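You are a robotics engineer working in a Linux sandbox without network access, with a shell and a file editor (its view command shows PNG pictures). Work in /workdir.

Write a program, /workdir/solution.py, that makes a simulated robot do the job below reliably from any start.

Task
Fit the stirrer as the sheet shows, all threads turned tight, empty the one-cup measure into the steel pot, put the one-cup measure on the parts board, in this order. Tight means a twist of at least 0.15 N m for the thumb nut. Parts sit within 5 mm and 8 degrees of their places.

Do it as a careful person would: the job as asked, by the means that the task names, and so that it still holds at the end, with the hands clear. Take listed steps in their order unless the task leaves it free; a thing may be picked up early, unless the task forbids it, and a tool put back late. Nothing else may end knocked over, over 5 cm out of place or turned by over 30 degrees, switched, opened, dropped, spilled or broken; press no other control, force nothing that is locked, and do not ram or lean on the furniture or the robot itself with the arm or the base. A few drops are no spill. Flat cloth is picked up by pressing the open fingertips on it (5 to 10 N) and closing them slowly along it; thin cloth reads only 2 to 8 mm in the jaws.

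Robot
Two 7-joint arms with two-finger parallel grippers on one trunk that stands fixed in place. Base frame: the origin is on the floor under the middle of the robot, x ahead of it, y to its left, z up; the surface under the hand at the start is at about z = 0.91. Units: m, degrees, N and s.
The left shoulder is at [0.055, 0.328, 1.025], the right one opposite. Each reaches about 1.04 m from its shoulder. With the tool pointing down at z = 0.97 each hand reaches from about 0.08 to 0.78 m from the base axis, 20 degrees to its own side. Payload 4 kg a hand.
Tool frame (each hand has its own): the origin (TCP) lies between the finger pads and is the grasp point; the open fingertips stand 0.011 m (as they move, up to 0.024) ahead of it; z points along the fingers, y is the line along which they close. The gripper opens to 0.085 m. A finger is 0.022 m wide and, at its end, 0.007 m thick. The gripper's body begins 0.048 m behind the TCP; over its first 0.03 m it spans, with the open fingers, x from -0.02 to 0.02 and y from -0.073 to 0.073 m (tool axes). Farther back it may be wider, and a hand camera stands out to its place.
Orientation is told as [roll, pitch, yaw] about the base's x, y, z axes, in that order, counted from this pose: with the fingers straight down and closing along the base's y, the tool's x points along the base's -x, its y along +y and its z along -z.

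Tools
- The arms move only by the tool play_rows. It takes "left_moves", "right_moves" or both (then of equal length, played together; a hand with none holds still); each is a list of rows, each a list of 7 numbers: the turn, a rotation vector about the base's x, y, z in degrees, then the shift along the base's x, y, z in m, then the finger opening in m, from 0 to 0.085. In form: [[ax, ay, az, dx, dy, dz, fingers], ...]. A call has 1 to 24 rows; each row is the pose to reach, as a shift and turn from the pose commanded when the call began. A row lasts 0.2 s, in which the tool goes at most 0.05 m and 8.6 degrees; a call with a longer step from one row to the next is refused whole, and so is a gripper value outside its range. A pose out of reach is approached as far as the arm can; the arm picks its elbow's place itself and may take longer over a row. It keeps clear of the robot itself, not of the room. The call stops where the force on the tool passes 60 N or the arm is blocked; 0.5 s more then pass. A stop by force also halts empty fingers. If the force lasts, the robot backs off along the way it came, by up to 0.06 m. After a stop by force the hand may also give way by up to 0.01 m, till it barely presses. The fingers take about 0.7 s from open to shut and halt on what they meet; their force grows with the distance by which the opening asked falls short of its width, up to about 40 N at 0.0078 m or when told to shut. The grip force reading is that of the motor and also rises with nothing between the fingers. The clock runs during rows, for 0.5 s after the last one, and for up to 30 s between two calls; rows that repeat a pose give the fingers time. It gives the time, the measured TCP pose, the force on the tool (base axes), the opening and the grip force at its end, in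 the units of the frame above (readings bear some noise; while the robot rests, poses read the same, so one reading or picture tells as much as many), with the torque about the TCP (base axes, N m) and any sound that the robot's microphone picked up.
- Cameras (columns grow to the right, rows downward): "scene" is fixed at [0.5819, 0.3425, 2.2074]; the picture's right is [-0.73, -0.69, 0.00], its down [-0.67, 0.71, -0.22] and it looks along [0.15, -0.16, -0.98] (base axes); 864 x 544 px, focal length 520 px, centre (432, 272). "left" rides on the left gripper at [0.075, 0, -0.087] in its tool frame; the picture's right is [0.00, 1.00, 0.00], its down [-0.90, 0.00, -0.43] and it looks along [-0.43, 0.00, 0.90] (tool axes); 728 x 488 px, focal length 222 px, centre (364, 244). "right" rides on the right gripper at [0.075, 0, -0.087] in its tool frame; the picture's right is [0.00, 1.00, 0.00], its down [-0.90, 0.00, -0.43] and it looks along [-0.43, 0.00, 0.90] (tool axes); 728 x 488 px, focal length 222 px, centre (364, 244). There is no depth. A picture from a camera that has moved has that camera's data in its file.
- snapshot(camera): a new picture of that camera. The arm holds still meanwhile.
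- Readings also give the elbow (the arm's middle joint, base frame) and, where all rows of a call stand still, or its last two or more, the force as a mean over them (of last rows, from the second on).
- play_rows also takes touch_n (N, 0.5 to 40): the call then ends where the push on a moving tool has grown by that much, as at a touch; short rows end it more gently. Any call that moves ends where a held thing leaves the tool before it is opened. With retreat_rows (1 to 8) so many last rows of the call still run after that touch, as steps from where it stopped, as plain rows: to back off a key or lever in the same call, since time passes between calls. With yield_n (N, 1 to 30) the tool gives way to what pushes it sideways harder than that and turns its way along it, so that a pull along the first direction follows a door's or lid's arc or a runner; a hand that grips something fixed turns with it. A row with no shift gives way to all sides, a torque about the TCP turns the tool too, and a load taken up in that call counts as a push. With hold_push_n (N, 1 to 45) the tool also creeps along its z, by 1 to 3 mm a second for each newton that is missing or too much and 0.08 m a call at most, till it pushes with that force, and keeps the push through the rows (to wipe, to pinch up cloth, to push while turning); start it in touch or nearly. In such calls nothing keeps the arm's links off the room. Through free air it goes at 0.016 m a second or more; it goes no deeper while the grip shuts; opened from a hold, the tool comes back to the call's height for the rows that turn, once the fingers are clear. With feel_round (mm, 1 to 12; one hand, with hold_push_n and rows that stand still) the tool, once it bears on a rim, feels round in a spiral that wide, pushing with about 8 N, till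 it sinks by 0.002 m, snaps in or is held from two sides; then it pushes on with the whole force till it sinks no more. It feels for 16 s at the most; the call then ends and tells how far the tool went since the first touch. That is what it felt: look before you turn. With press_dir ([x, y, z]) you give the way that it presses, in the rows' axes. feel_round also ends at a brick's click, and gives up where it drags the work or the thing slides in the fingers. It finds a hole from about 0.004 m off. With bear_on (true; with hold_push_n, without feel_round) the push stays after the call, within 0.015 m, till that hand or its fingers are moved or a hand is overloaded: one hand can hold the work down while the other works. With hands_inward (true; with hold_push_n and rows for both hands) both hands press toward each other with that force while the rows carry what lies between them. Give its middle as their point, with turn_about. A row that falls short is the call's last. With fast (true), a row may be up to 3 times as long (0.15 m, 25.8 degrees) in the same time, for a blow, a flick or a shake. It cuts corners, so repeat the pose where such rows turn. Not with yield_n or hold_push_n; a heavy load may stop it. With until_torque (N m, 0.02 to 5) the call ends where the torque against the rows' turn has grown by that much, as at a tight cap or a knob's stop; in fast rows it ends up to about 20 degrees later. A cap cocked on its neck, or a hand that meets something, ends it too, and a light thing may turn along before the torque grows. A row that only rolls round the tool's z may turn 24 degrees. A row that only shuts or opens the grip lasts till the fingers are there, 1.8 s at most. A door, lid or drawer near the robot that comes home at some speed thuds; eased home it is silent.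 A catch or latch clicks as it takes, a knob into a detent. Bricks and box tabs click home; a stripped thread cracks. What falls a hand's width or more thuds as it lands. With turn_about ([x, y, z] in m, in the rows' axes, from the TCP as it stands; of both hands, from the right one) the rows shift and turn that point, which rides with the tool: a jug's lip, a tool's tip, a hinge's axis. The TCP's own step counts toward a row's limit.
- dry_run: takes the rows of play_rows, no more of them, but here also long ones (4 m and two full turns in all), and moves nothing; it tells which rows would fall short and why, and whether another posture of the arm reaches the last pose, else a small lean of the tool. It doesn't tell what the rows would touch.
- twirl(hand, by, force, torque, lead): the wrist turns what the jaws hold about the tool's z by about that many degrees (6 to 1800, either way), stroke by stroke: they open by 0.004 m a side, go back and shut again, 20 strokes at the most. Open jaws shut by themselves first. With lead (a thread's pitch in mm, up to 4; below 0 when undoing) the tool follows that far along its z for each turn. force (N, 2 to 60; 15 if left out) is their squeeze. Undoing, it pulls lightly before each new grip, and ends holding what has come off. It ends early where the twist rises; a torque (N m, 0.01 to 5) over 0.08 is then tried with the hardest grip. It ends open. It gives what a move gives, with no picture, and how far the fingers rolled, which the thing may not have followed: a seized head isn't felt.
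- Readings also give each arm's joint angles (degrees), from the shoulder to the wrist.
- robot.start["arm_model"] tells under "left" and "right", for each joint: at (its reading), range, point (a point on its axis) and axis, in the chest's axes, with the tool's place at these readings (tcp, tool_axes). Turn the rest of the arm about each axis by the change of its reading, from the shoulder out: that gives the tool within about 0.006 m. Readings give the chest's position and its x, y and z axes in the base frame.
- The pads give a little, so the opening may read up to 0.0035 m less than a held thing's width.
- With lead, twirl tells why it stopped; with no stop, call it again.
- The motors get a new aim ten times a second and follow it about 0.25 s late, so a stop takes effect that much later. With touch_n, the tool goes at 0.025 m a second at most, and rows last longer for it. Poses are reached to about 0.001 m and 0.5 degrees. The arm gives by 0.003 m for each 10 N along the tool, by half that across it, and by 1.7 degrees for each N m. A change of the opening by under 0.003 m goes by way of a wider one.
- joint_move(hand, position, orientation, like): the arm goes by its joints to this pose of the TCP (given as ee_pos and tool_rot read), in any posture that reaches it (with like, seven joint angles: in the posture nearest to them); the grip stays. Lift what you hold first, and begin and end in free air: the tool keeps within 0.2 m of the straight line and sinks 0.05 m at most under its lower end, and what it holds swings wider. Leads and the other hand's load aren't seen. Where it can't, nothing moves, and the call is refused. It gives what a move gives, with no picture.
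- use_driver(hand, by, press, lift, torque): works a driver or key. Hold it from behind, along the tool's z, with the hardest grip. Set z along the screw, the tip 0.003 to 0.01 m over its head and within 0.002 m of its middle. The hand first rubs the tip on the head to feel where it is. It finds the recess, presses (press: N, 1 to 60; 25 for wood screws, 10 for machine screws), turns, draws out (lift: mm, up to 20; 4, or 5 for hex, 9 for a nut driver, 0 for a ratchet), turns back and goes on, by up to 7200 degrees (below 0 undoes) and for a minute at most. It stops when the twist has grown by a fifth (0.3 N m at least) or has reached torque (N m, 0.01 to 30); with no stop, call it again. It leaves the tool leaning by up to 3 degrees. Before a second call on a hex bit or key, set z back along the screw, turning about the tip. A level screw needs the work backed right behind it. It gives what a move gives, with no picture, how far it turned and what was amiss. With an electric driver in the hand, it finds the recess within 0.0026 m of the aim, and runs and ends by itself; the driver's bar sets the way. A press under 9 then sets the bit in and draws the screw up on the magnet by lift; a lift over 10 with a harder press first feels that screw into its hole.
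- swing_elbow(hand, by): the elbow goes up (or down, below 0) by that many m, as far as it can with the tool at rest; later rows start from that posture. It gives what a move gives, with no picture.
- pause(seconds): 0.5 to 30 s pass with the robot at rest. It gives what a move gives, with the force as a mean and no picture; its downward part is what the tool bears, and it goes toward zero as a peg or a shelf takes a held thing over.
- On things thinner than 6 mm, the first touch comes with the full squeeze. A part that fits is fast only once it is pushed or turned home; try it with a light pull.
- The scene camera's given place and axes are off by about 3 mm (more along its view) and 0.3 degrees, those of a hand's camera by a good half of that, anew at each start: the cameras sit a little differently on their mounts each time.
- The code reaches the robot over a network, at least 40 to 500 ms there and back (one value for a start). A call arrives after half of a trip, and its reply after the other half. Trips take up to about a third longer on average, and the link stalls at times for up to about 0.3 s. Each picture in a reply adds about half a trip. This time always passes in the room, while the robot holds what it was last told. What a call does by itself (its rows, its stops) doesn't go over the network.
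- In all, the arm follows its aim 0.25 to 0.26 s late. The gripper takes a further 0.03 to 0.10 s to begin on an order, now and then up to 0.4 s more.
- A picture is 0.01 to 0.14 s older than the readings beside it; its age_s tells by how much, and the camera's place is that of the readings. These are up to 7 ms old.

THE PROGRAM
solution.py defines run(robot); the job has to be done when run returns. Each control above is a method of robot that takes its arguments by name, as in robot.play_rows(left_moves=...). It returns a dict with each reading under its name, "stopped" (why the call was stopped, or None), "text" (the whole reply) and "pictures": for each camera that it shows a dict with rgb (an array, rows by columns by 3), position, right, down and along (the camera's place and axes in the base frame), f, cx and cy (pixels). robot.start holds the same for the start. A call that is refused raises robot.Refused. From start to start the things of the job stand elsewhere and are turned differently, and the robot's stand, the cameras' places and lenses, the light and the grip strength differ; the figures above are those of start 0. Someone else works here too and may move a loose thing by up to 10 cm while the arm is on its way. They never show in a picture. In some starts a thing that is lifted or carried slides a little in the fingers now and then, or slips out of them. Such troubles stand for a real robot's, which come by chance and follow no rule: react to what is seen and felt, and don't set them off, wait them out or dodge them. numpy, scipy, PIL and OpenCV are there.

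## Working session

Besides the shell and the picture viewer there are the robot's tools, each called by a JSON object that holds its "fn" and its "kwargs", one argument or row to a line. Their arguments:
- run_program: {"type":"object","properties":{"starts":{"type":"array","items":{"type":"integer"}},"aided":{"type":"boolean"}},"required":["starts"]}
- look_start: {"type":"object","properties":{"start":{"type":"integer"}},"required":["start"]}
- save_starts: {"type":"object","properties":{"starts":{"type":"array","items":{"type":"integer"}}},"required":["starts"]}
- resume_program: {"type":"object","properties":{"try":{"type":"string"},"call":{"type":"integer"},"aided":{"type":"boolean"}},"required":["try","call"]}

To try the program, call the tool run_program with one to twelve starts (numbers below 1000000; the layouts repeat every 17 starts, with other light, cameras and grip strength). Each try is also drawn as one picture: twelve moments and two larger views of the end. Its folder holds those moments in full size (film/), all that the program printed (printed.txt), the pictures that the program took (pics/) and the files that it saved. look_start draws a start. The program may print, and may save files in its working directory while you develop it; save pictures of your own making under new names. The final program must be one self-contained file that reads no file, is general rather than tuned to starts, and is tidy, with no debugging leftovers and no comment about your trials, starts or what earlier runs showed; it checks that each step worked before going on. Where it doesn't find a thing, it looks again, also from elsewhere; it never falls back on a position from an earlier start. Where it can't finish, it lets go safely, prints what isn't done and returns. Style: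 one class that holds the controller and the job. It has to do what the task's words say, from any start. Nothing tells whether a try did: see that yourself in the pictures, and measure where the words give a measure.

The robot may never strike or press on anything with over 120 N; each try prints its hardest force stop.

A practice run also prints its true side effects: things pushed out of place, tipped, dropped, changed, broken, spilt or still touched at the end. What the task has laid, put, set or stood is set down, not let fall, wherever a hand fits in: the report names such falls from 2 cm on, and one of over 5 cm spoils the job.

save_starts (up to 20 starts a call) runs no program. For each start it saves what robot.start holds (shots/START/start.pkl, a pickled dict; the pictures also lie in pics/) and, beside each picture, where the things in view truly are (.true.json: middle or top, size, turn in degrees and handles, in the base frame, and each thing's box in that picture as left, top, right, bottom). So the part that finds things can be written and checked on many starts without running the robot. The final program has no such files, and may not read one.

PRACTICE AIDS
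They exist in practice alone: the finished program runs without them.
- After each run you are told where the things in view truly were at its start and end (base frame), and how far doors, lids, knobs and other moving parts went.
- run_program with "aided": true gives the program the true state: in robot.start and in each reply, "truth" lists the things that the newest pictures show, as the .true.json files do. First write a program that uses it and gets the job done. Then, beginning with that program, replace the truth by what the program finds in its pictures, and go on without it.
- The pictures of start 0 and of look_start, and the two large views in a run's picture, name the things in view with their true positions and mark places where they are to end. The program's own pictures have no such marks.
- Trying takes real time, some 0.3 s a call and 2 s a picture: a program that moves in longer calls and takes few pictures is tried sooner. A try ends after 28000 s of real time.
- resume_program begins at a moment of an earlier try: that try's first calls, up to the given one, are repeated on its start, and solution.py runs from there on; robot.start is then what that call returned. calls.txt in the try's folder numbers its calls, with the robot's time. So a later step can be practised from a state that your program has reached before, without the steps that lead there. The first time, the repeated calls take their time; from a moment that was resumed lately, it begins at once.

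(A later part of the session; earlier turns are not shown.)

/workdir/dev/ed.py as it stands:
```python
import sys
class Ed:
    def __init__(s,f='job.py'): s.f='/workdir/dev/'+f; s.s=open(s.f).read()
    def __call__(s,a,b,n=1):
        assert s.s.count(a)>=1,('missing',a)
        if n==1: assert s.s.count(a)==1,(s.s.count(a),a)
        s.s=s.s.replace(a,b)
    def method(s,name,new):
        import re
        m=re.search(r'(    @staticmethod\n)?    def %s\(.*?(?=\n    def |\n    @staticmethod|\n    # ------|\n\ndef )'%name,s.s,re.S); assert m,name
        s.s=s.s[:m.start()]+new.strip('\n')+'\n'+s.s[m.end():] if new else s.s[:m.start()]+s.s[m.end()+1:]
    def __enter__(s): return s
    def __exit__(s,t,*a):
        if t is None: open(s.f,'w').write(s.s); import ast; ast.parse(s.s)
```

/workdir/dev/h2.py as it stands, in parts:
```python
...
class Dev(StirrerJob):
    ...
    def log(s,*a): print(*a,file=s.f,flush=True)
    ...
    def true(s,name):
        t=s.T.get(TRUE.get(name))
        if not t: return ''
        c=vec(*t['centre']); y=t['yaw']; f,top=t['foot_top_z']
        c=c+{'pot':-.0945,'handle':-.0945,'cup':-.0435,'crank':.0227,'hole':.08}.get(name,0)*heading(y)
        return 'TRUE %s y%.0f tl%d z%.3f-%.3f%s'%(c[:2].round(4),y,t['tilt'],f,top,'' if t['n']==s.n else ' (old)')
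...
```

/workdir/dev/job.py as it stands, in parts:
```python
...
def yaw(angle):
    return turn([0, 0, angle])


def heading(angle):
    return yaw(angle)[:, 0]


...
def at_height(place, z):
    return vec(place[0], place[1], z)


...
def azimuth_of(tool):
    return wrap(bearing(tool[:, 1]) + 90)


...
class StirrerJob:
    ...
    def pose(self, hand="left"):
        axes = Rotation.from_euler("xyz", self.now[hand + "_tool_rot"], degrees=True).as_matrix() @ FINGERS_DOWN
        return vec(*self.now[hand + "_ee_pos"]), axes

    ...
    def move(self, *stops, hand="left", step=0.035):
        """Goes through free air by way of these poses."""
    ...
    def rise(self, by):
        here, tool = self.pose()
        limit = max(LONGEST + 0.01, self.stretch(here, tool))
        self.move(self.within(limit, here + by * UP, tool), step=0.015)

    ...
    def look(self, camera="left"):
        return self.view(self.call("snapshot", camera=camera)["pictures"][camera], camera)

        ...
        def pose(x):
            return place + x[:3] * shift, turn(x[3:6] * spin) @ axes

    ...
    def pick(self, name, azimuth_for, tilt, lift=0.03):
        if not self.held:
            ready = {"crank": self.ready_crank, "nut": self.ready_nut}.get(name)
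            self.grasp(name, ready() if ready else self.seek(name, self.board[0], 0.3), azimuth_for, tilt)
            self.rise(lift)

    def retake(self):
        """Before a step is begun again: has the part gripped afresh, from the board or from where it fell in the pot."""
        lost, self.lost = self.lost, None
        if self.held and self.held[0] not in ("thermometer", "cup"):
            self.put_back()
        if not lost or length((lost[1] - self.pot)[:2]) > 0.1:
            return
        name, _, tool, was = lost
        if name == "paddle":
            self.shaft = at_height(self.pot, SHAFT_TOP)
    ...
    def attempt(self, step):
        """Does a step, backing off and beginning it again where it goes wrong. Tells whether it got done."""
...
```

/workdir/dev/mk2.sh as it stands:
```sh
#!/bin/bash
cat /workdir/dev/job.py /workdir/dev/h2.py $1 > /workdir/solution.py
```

```bash
cd /workdir/dev; cp job_058.py job.py; python - <<'E'
from ed import *
with Ed() as rep:
    rep('''            self.rise(lift)

''','''            self.rise(lift)
            if ready and not self.retries:
                self.carry_low()

    def carry_low(self):
        """Takes a small part low across the board to the pot's side: it is not raised near the counter's edge."""
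        here, tool = self.pose()
        beside = at_height(self.pot + 0.22 * heading(self.handle - 55), here[2] + 0.02)
        self.move((beside, yaw(self.handle + 75 - azimuth_of(tool)) @ tool), step=0.025)

''')
E
cat > x9.py <<'E'

def run(robot):
    s=Dev(robot)
    for n in ('prepare','fit_paddle','fit_bridge','fit_crank','start_nut'):
        if not s.attempt(getattr(s,n)): return
    s.look(); s.log('== END',s.true('nut')); print('OK')
E
./mk2.sh x9.py
```

```text
(no output)
```

{"fn": "run_program", "kwargs": {
  "starts": [225,273,264,241,249,274],
  "aided": true
}}

```text
start 225: the program ran to its end; ended at 207 s after 100 calls; force stops 0; side effects: none; picture: runs/063_start225/film.png
truly, at the start (base frame, m): stirring paddle middle [0.412, 0.014, 0.992], turned -42.0 degrees; stirrer bridge middle [0.494, -0.179, 0.934], turned -87.0 degrees; crank arm middle [0.369, -0.128, 0.94], turned -79.0 degrees; milk thermometer middle [0.401, -0.279, 0.98], turned -87.0 degrees; thumb nut middle [0.391, -0.208, 0.926], turned -87.0 degrees; one-cup measure middle [0.396, 0.307, 0.936], turned 159.0 degrees; steel pot middle [0.711, 0.116, 1.0], turned -64.0 degrees; parts board top [0.42, -0.111, 0.918], turned -87.0 degrees; kitchen scale tare button middle [0.574, 0.43, 0.929], slid to -0.0 (shut 0.0, open 0.002); parts board middle [0.42, -0.111, 0.939], turned -87.0 degrees; glass measuring jug middle [0.657, -0.273, 0.968], turned -78.0 degrees; short wooden spoon middle [0.66, 0.362, 0.918], turned 0.0 degrees; kitchen scale middle [0.66, 0.485, 0.919], turned -90.0 degrees; black pot trivet middle [0.67, 0.2, 0.919], turned -90.0 degrees; top left drawer unit drawer middle [0.522, 0.272, 0.779], slid to 0.0 (shut 0.0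, open 0.475); milk bottle cap middle [0.749, -0.148, 1.158], turned -90.0 degrees
truly, at the end (base frame, m): stirrer bridge middle [0.669, 0.202, 1.046], turned 27.0 degrees; crank arm middle [0.681, 0.177, 1.08], turned -63.0 degrees; milk thermometer middle [0.401, -0.279, 0.98], turned -87.0 degrees; thumb nut middle [0.668, 0.202, 1.085], turned -64.0 degrees; one-cup measure middle [0.396, 0.307, 0.936], turned 159.0 degrees; steel pot middle [0.711, 0.116, 1.0], turned -64.0 degrees; parts board top [0.42, -0.111, 0.918], turned -87.0 degrees; short wooden spoon middle [0.66, 0.362, 0.918], turned 0.0 degrees; orange bottle cap middle [0.693, -0.677, 1.085], turned 178.0 degrees; open sugar bag middle [0.855, 0.07, 0.979], turned -82.0 degrees; short whisk middle [0.77, -0.022, 0.937], turned 2.0 degrees; dial middle [0.845, 0.4, 0.958], turned to 0.0 degrees (shut 0.0, open 355.0); orange bottle cap middle [0.74, -0.616, 1.085], turned -128.0 degrees; small milk bottle middle [0.693, -0.677, 1.0], turned 178.0 degrees; kitchen timer middle [0.845, 0.4, 0.927], turned -90.0 degrees; milk bottle cap middle [0.749, -0.148, 1.158], turned -90.0 degrees
truly, parts that move: kitchen scale tare button slides from 0 (shut) to 2 (open) mm: -0 at the start, -0 to -0 on the way, -0 at the end; top left drawer unit drawer slides from 0 (shut) to 475 (open) mm: 0 at the start, 0 to 0 on the way, 0 at the end; dial turns from 0 (shut) to 355 (open) degrees: 0 at the start, 0 to 0 on the way, 0 at the end
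OK

start 273: the program ran to its end; ended at 213 s after 103 calls; force stops 0; side effects: none; picture: runs/063_start273/film.png
truly, at the start (base frame, m): stirring paddle middle [0.522, 0.064, 0.992], turned -45.0 degrees; stirrer bridge middle [0.593, -0.133, 0.934], turned -90.0 degrees; crank arm middle [0.471, -0.075, 0.94], turned -82.0 degrees; milk thermometer middle [0.495, -0.228, 0.98], turned -90.0 degrees; thumb nut middle [0.488, -0.157, 0.926], turned -90.0 degrees; one-cup measure middle [0.497, 0.315, 0.936], turned -14.0 degrees; steel pot middle [0.811, 0.166, 1.0], turned -64.0 degrees; parts board top [0.523, -0.061, 0.918], turned -90.0 degrees; parts board middle [0.523, -0.061, 0.939], turned -90.0 degrees; kitchen scale tare button middle [0.674, 0.48, 0.929], slid to -0.0 (shut 0.0, open 0.002); top left drawer unit drawer middle [0.622, 0.322, 0.779], slid to 0.0 (shut 0.0, open 0.475); glass measuring jug middle [0.757, -0.223, 0.968], turned -78.0 degrees
truly, at the end (base frame, m): stirrer bridge middle [0.769, 0.252, 1.046], turned 28.0 degrees; crank arm middle [0.782, 0.226, 1.08], turned -63.0 degrees; milk thermometer middle [0.495, -0.228, 0.98], turned -90.0 degrees; thumb nut middle [0.769, 0.251, 1.085], turned -61.0 degrees; one-cup measure middle [0.497, 0.315, 0.936], turned -14.0 degrees; steel pot middle [0.811, 0.166, 1.0], turned -64.0 degrees; parts board top [0.523, -0.061, 0.918], turned -90.0 degrees; short wooden spoon middle [0.76, 0.412, 0.918], turned 0.0 degrees; open sugar bag middle [0.955, 0.12, 0.979], turned -82.0 degrees; short whisk middle [0.87, 0.028, 0.937], turned 2.0 degrees; dial middle [0.945, 0.45, 0.958], turned to 0.0 degrees (shut 0.0, open 355.0); kitchen scale tare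 button middle [0.674, 0.48, 0.929], slid to -0.0 (shut 0.0, open 0.002); kitchen timer middle [0.945, 0.45, 0.927], turned -90.0 degrees; milk bottle cap middle [0.849, -0.098, 1.158], turned -90.0 degrees; kitchen scale middle [0.76, 0.535, 0.919], turned -90.0 degrees; purple dye cap middle [1.102, 0.207, 0.979], turned -80.0 degrees
truly, parts that move: kitchen scale tare button slides from 0 (shut) to 2 (open) mm: -0 at the start, -0 to -0 on the way, -0 at the end; top left drawer unit drawer slides from 0 (shut) to 475 (open) mm: 0 at the start, 0 to 0 on the way, 0 at the end; dial turns from 0 (shut) to 355 (open) degrees: 0 at the start, 0 to 0 on the way, 0 at the end
OK

start 264: the program ran to its end; ended at 219 s after 109 calls; force stops 0; side effects: none; picture: runs/063_start264/film.png
truly, at the start (base frame, m): stirring paddle middle [0.465, 0.077, 0.992], turned -42.0 degrees; stirrer bridge middle [0.545, -0.116, 0.934], turned -87.0 degrees; crank arm middle [0.421, -0.064, 0.94], turned -79.0 degrees; milk thermometer middle [0.451, -0.216, 0.98], turned -87.0 degrees; thumb nut middle [0.441, -0.145, 0.926], turned -87.0 degrees; one-cup measure middle [0.481, 0.32, 0.936], turned -128.0 degrees; steel pot middle [0.761, 0.166, 1.0], turned -64.0 degrees; parts board top [0.472, -0.048, 0.918], turned -87.0 degrees; kitchen scale tare button middle [0.624, 0.48, 0.929], slid to -0.0 (shut 0.0, open 0.002); parts board middle [0.472, -0.048, 0.939], turned -87.0 degrees; glass measuring jug middle [0.707, -0.223, 0.968], turned -78.0 degrees; top left drawer unit drawer middle [0.572, 0.322, 0.779], slid to 0.0 (shut 0.0, open 0.475); black pot trivet middle [0.72, 0.25, 0.919], turned -90.0 degrees; short wooden spoon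 middle [0.71, 0.412, 0.918], turned 0.0 degrees; kitchen scale middle [0.71, 0.535, 0.919], turned -90.0 degrees
truly, at the end (base frame, m): stirrer bridge middle [0.718, 0.251, 1.046], turned 28.0 degrees; crank arm middle [0.732, 0.228, 1.08], turned -58.0 degrees; milk thermometer middle [0.451, -0.216, 0.98], turned -87.0 degrees; thumb nut middle [0.717, 0.251, 1.085], turned -60.0 degrees; one-cup measure middle [0.481, 0.32, 0.936], turned -128.0 degrees; steel pot middle [0.761, 0.166, 1.0], turned -64.0 degrees; parts board top [0.472, -0.048, 0.918], turned -87.0 degrees; short wooden spoon middle [0.71, 0.412, 0.918], turned 0.0 degrees; open sugar bag middle [0.905, 0.12, 0.979], turned -82.0 degrees; short whisk middle [0.82, 0.028, 0.937], turned 2.0 degrees; dial middle [0.895, 0.45, 0.958], turned to 0.0 degrees (shut 0.0, open 355.0); orange bottle cap middle [0.743, -0.627, 1.085], turned 178.0 degrees; kitchen scale tare button middle [0.624, 0.48, 0.929], slid to -0.0 (shut 0.0, open 0.002); kitchen timer middle [0.895, 0.45, 0.927], turned -90.0 degrees; milk bottle cap middle [0.799, -0.098, 1.158], turned -90.0 degrees; kitchen scale middle [0.71, 0.535, 0.919], turned -90.0 degrees
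truly, parts that move: kitchen scale tare button slides from 0 (shut) to 2 (open) mm: -0 at the start, -0 to -0 on the way, -0 at the end; top left drawer unit drawer slides from 0 (shut) to 475 (open) mm: 0 at the start, 0 to 0 on the way, 0 at the end; dial turns from 0 (shut) to 355 (open) degrees: 0 at the start, 0 to 0 on the way, 0 at the end
OK

start 241: the program ran to its end; ended at 348 s after 161 calls; force stops 0; side effects: pot trivet was pushed out of place; picture: runs/063_start241/film.png
truly, at the start (base frame, m): stirring paddle middle [0.512, -0.023, 0.992], turned -43.0 degrees; stirrer bridge middle [0.588, -0.218, 0.934], turned -88.0 degrees; crank arm middle [0.465, -0.163, 0.94], turned -80.0 degrees; milk thermometer middle [0.492, -0.315, 0.98], turned -88.0 degrees; thumb nut middle [0.484, -0.244, 0.926], turned -88.0 degrees; one-cup measure middle [0.497, 0.212, 0.936], turned 174.0 degrees; steel pot middle [0.811, 0.066, 1.0], turned -64.0 degrees; parts board top [0.516, -0.148, 0.918], turned -88.0 degrees; parts board middle [0.516, -0.148, 0.939], turned -88.0 degrees; kitchen scale tare button middle [0.674, 0.38, 0.929], slid to -0.0 (shut 0.0, open 0.002); cooker oven dial middle [0.39, 0.63, 0.833], turned to 0.0 degrees (shut 0.0, open 260.0); glass measuring jug middle [0.757, -0.323, 0.968], turned -78.0 degrees; top left drawer unit drawer middle [0.622, 0.222, 0.779], slid to 0.0 (shut 0.0, open 0.475); kitchen scale middle [0.76, 0.435, 0.919], turned -90.0 degrees
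truly, at the end (base frame, m): stirring paddle middle [0.666, -0.105, 0.946], turned 90.0 degrees; stirrer bridge middle [0.635, -0.118, 0.933], turned -84.0 degrees; crank arm middle [0.577, -0.103, 0.93], turned -115.0 degrees; milk thermometer middle [0.492, -0.315, 0.98], turned -88.0 degrees; thumb nut middle [0.49, -0.251, 0.926], turned -80.0 degrees; one-cup measure middle [0.497, 0.212, 0.936], turned 174.0 degrees; steel pot middle [0.797, 0.003, 0.99], turned -51.0 degrees; parts board top [0.516, -0.148, 0.918], turned -88.0 degrees; black pot trivet middle [0.769, 0.147, 0.931], turned -90.0 degrees; milk bottle cap middle [0.85, -0.198, 1.158], turned -90.0 degrees; short whisk middle [0.87, -0.072, 0.937], turned 2.0 degrees; open sugar bag middle [0.955, 0.02, 0.979], turned -82.0 degrees; glass milk bottle middle [0.85, -0.198, 1.036], turned -90.0 degrees; short wooden spoon middle [0.76, 0.312, 0.918], turned 0.0 degrees; kitchen scale tare button middle [0.674, 0.38, 0.929], slid to -0.0 (shut 0.0, open 0.002); orange bottle cap middle [0.793, -0.727, 1.085], turned 178.0 degrees
truly, parts that move: kitchen scale tare button slides from 0 (shut) to 2 (open) mm: -0 at the start, -0 to -0 on the way, -0 at the end; cooker oven dial turns from 0 (shut) to 260 (open) degrees: 0 at the start, 0 to 0 on the way, 0 at the end; top left drawer unit drawer slides from 0 (shut) to 475 (open) mm: 0 at the start, 0 to 0 on the way, 0 at the end; dial turns from 0 (shut) to 355 (open) degrees: 0 at the start, 0 to 0 on the way, 0 at the end
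Trouble: the nut does not go into its place.
OK

start 249: the program ran to its end; ended at 375 s after 188 calls; force stops 0; side effects: none; picture: runs/063_start249/film.png
truly, at the start (base frame, m): stirring paddle middle [0.524, 0.161, 0.992], turned -43.0 degrees; stirrer bridge middle [0.6, -0.034, 0.934], turned -88.0 degrees; crank arm middle [0.476, 0.022, 0.94], turned -80.0 degrees; milk thermometer middle [0.504, -0.131, 0.98], turned -88.0 degrees; thumb nut middle [0.495, -0.06, 0.926], turned -88.0 degrees; one-cup measure middle [0.524, 0.437, 0.936], turned 112.0 degrees; steel pot middle [0.811, 0.216, 1.0], turned -64.0 degrees; parts board top [0.528, 0.036, 0.918], turned -88.0 degrees; parts board middle [0.528, 0.036, 0.939], turned -88.0 degrees; top left drawer unit drawer middle [0.622, 0.372, 0.779], slid to 0.0 (shut 0.0, open 0.475); glass measuring jug middle [0.757, -0.173, 0.968], turned -78.0 degrees; black pot trivet middle [0.77, 0.3, 0.919], turned -90.0 degrees
truly, at the end (base frame, m): stirrer bridge middle [0.772, 0.301, 1.046], turned 27.0 degrees; crank arm middle [0.785, 0.276, 1.08], turned -62.0 degrees; milk thermometer middle [0.504, -0.131, 0.98], turned -86.0 degrees; thumb nut middle [0.772, 0.3, 1.085], turned -57.0 degrees; one-cup measure middle [0.524, 0.437, 0.936], turned 112.0 degrees; steel pot middle [0.811, 0.216, 1.0], turned -64.0 degrees; parts board top [0.528, 0.036, 0.918], turned -88.0 degrees; short wooden spoon middle [0.76, 0.462, 0.918], turned 0.0 degrees; open sugar bag middle [0.955, 0.17, 0.979], turned -82.0 degrees; short whisk middle [0.87, 0.078, 0.937], turned 2.0 degrees; dial middle [0.945, 0.5, 0.958], turned to 0.0 degrees (shut 0.0, open 355.0); kitchen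 timer middle [0.945, 0.5, 0.927], turned -90.0 degrees; milk bottle cap middle [0.849, -0.048, 1.158], turned -90.0 degrees; kitchen scale middle [0.76, 0.585, 0.919], turned -90.0 degrees; purple dye cap middle [1.102, 0.257, 0.979], turned -80.0 degrees; black dye cap middle [1.102, 0.351, 0.979], turned -80.0 degrees
truly, parts that move: top left drawer unit drawer slides from 0 (shut) to 475 (open) mm: 0 at the start, 0 to 0 on the way, 0 at the end; dial turns from 0 (shut) to 355 (open) degrees: 0 at the start, 0 to 0 on the way, 0 at the end; kitchen scale tare button slides from 0 (shut) to 2 (open) mm: -0 at the start, -0 to -0 on the way, -0 at the end
Trouble: something is in the way to the crank.
Trouble: the crank left the fingers.
OK

start 274: the program ran to its end; ended at 301 s after 155 calls; force stops 0; side effects: none; picture: runs/063_start274/film.png
truly, at the start (base frame, m): stirring paddle middle [0.563, -0.041, 0.992], turned -46.0 degrees; stirrer bridge middle [0.628, -0.239, 0.934], turned -91.0 degrees; crank arm middle [0.508, -0.178, 0.94], turned -83.0 degrees; milk thermometer middle [0.528, -0.332, 0.98], turned -91.0 degrees; thumb nut middle [0.523, -0.26, 0.926], turned -91.0 degrees; one-cup measure middle [0.565, 0.212, 0.936], turned 77.0 degrees; steel pot middle [0.861, 0.066, 1.0], turned -64.0 degrees; parts board top [0.56, -0.166, 0.918], turned -91.0 degrees; parts board middle [0.56, -0.166, 0.939], turned -91.0 degrees; kitchen scale tare button middle [0.724, 0.38, 0.929], slid to -0.0 (shut 0.0, open 0.002); cooker oven dial middle [0.44, 0.63, 0.833], turned to 0.0 degrees (shut 0.0, open 260.0)
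truly, at the end (base frame, m): stirrer bridge middle [0.82, 0.154, 1.046], turned 27.0 degrees; crank arm middle [0.833, 0.131, 1.08], turned -61.0 degrees; milk thermometer middle [0.528, -0.332, 0.98], turned -91.0 degrees; thumb nut middle [0.819, 0.155, 1.085], turned -67.0 degrees; one-cup measure middle [0.565, 0.212, 0.936], turned 77.0 degrees; steel pot middle [0.861, 0.066, 1.0], turned -64.0 degrees; parts board top [0.56, -0.166, 0.918], turned -91.0 degrees; short wooden spoon middle [0.81, 0.312, 0.918], turned 0.0 degrees; open sugar bag middle [1.005, 0.02, 0.979], turned -82.0 degrees; short whisk middle [0.92, -0.072, 0.937], turned 2.0 degrees; dial middle [0.995, 0.35, 0.958], turned to 0.0 degrees (shut 0.0, open 355.0); kitchen scale tare button middle [0.724, 0.38, 0.929], slid to -0.0 (shut 0.0, open 0.002); kitchen timer middle [0.995, 0.35, 0.927], turned -90.0 degrees; milk bottle cap middle [0.899, -0.198, 1.158], turned -90.0 degrees; kitchen scale middle [0.81, 0.435, 0.919], turned -90.0 degrees; purple dye cap middle [1.152, 0.107, 0.979], turned -80.0 degrees
truly, parts that move: kitchen scale tare button slides from 0 (shut) to 2 (open) mm: -0 at the start, -0 to -0 on the way, -0 at the end; cooker oven dial turns from 0 (shut) to 260 (open) degrees: 0 at the start, 0 to 0 on the way, 0 at the end; dial turns from 0 (shut) to 355 (open) degrees: 0 at the start, 0 to 0 on the way, 0 at the end
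Trouble: the paddle left the fingers.
Trouble: the crank left the fingers.
OK
```

```bash
cd /workdir/runs; f() { sed 's/the commanded.*//; s/ T [-0-9.]* / /; s/ g [0-9.]*//' | cut -c1-175; }; n=$(grep -n "== fit_crank" 063_start241/log.txt | head -1 | cut -d: -f1); tail -n +$n 063_start241/log.txt | grep -v "PIC" | sed -n '14,52p' | f
```

```text
 #66 move<rise<pick<fit_crank  t158 [ 0.4627 -0.1854  0.9905] az8.9 tl51.9 F [0.0, -0.5, -1.1] w 0.0226
 #67 move<carry_low<pick<fit_crank  t162 [ 0.6678 -0.0441  1.0111] az12.4 tl52.0 F [0.5, -0.2, -1.0] w 0.0226
 #68 move<travel<hover<fit_crank  t166 [0.7847 0.1089 1.1493] az29.8 tl52.1 F [0.3, -0.3, -0.3] w 0.0226
   > held crank [0.7901 0.1118 1.1155] y-59.4 tl1.4 sc0.00 sh0.65 TRUE [0.7907 0.1115] y-59 tl0 z1.107-1.151
   > pot [0.7693 0.1511 1.046 ] y0.0 tl0.0 sc0.00 sh0.55 TRUE [0.7696 0.1509] y-64 tl0 z0.928-1.072
 #70 move<settle<feed<fit_crank  t168 [0.7862 0.1105 1.1266] az28.2 tl50.6 F [-0.5, 0.2, -0.7] w 0.0226
 #71 settle<feed<fit_crank  t170 [0.7862 0.1097 1.1269] az28.2 tl50.7 F [-0.4, 0.3, -0.4] w 0.0226
 #72 down<lower<feed<fit_crank  t176 [0.7864 0.109  1.1049] az28.1 tl50.7 F [-0.3, 0.5, -0.3] w 0.0226
 #73 down<lower<feed<fit_crank  t177 [0.7862 0.109  1.1049] az28.2 tl50.7 F [0.0, -0.5, 0.8] w 0.0226 stopped in row 3 TOUCH
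 #74 fingers<let_go<fit_crank  t179 [0.7862 0.1089 1.1047] az28.2 tl50.7 F [-0.6, -0.1, -0.2] w 0.045
 #75 move<rise<let_go<fit_crank  t181 [0.7867 0.1093 1.1393] az28.3 tl50.7 F [0.9, -0.3, 0.1] w 0.045
   truth:
== start_nut from call 75
 #76 move<travel<spot_shaft<start_nut  t184 [0.7668 0.1524 1.1365] az-14.0 tl40.1 F [-0.7, -0.1, -0.5] w 0.0855
   > stud [0.7686 0.1518 1.081 ] y0.0 tl0.0 sc0.98 sh1.00 TRUE [0.769 0.152] y-58 tl0 z0.933-1.081
 #78 move<travel<spot<ready_nut  t189 [ 0.4159 -0.1482  1.2201] az-17.3 tl30.1 F [0.2, -0.4, -0.8] w 0.0855
   > nut [ 0.4842 -0.2433  0.934 ] y0.0 tl0.0 sc0.89 sh1.00 TRUE [ 0.484 -0.244] y-88 tl0 z0.918-0.934
 #80 move<travel<look_down<ready_nut  t193 [ 0.4842 -0.2438  1.0799] az-53.3 tl39.8 F [-0.2, 0.1, -0.3] w 0.0855
   > fallen nut [ 0.4841 -0.248   0.9305] y88.9 tl0.0 sc0.75 sh0.42 TRUE [ 0.484 -0.244] y-88 tl0 z0.918-0.934
   > nut [ 0.4838 -0.2434  0.934 ] y0.0 tl0.0 sc0.87 sh1.00 TRUE [ 0.484 -0.244] y-88 tl0 z0.918-0.934
 #82 move<travel<grasp<pick  t196 [ 0.4824 -0.237   1.07  ] az-70.0 tl40.2 F [-0.1, -0.3, -0.3] w 0.0855
   > nut [ 0.4838 -0.2434  0.934 ] y0.0 tl0.0 sc0.85 sh1.00 TRUE [ 0.484 -0.244] y-88 tl0 z0.918-0.934
 #84 move<grasp<pick<start_nut  t198 [ 0.4804 -0.2377  1.0601] az-70.0 tl39.9 F [0.3, 0.0, 0.3] w 0.0452
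 #85 grasp<pick<start_nut  t203 [ 0.4821 -0.238   0.9468] az-70.0 tl39.7 F [0.7, -1.2, 0.0] w 0.0452
   > nut [ 0.4837 -0.2433  0.934 ] y0.0 tl0.0 sc0.80 sh0.89 TRUE [ 0.484 -0.244] y-88 tl0 z0.918-0.934
 #87 move<grasp<pick<start_nut  t205 [ 0.4824 -0.238   0.9472] az-70.1 tl40.0 F [0.1, 0.2, -0.2] w 0.0452
 #88 fingers<close_on<grasp<pick  t207 [ 0.4823 -0.238   0.947 ] az-70.1 tl40.0 F [0.2, -0.7, -0.4] w 0.0252
 #89 move<rise<pick<start_nut  t209 [ 0.482  -0.2375  0.9777] az-70.0 tl40.0 F [0.1, 0.0, 0.2] w 0.0252
 #90 move<carry_low<pick<start_nut  t212 [ 0.6684 -0.045   0.9968] az12.1 tl40.2 F [-0.3, -0.1, -0.6] w 0.0252
 #91 move<travel<hover<start_nut  t218 [0.7395 0.1949 1.155 ] az22.2 tl39.9 F [0.8, 0.1, -0.1] w 0.0252
   > held nut [0.7442 0.1972 1.1418] y92.3 tl0.4 sc0.00 sh0.73 TRUE [0.744 0.196] y4 tl4 z1.123-1.141
   > pot [0.7698 0.1505 1.046 ] y0.0 tl0.0 sc0.00 sh0.65 TRUE [0.7696 0.1509] y-64 tl0 z0.928-1.072
 #93 move<start_nut  t220 [0.7653 0.1503 1.1438] az22.1 tl40.1 F [0.1, -0.9, -0.7] w 0.0252
 #94 move<settle<feed<start_nut  t222 [0.7646 0.1501 1.1147] az22.3 tl40.0 F [0.8, 0.0, 0.0] w 0.0252
 #95 down<lower<feed<start_nut  t224 [0.7637 0.1499 1.1083] az22.3 tl40.3 F [0.6, 1.7, 0.8] w 0.0252 stopped in row 11 TOUCH
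 #96 move<rise<feed<start_nut  t226 [0.7635 0.1505 1.1142] az22.2 tl39.7 F [0.4, 0.2, -1.6] w 0.0252
 #97 move<settle<feed<start_nut  t227 [0.7659 0.1498 1.1165] az22.1 tl40.3 F [-0.3, 0.3, -2.1] w 0.0252
 #98 settle<feed<start_nut  t229 [0.7652 0.1501 1.1145] az22.1 tl40.3 F [-0.3, 0.7, -1.4] w 0.0252
 #99 down<lower<feed<start_nut  t232 [0.7651 0.1499 1.1086] az22.1 tl40.3 F [0.5, -1.2, 1.3] w 0.0252 stopped in row 10 TOUCH
```

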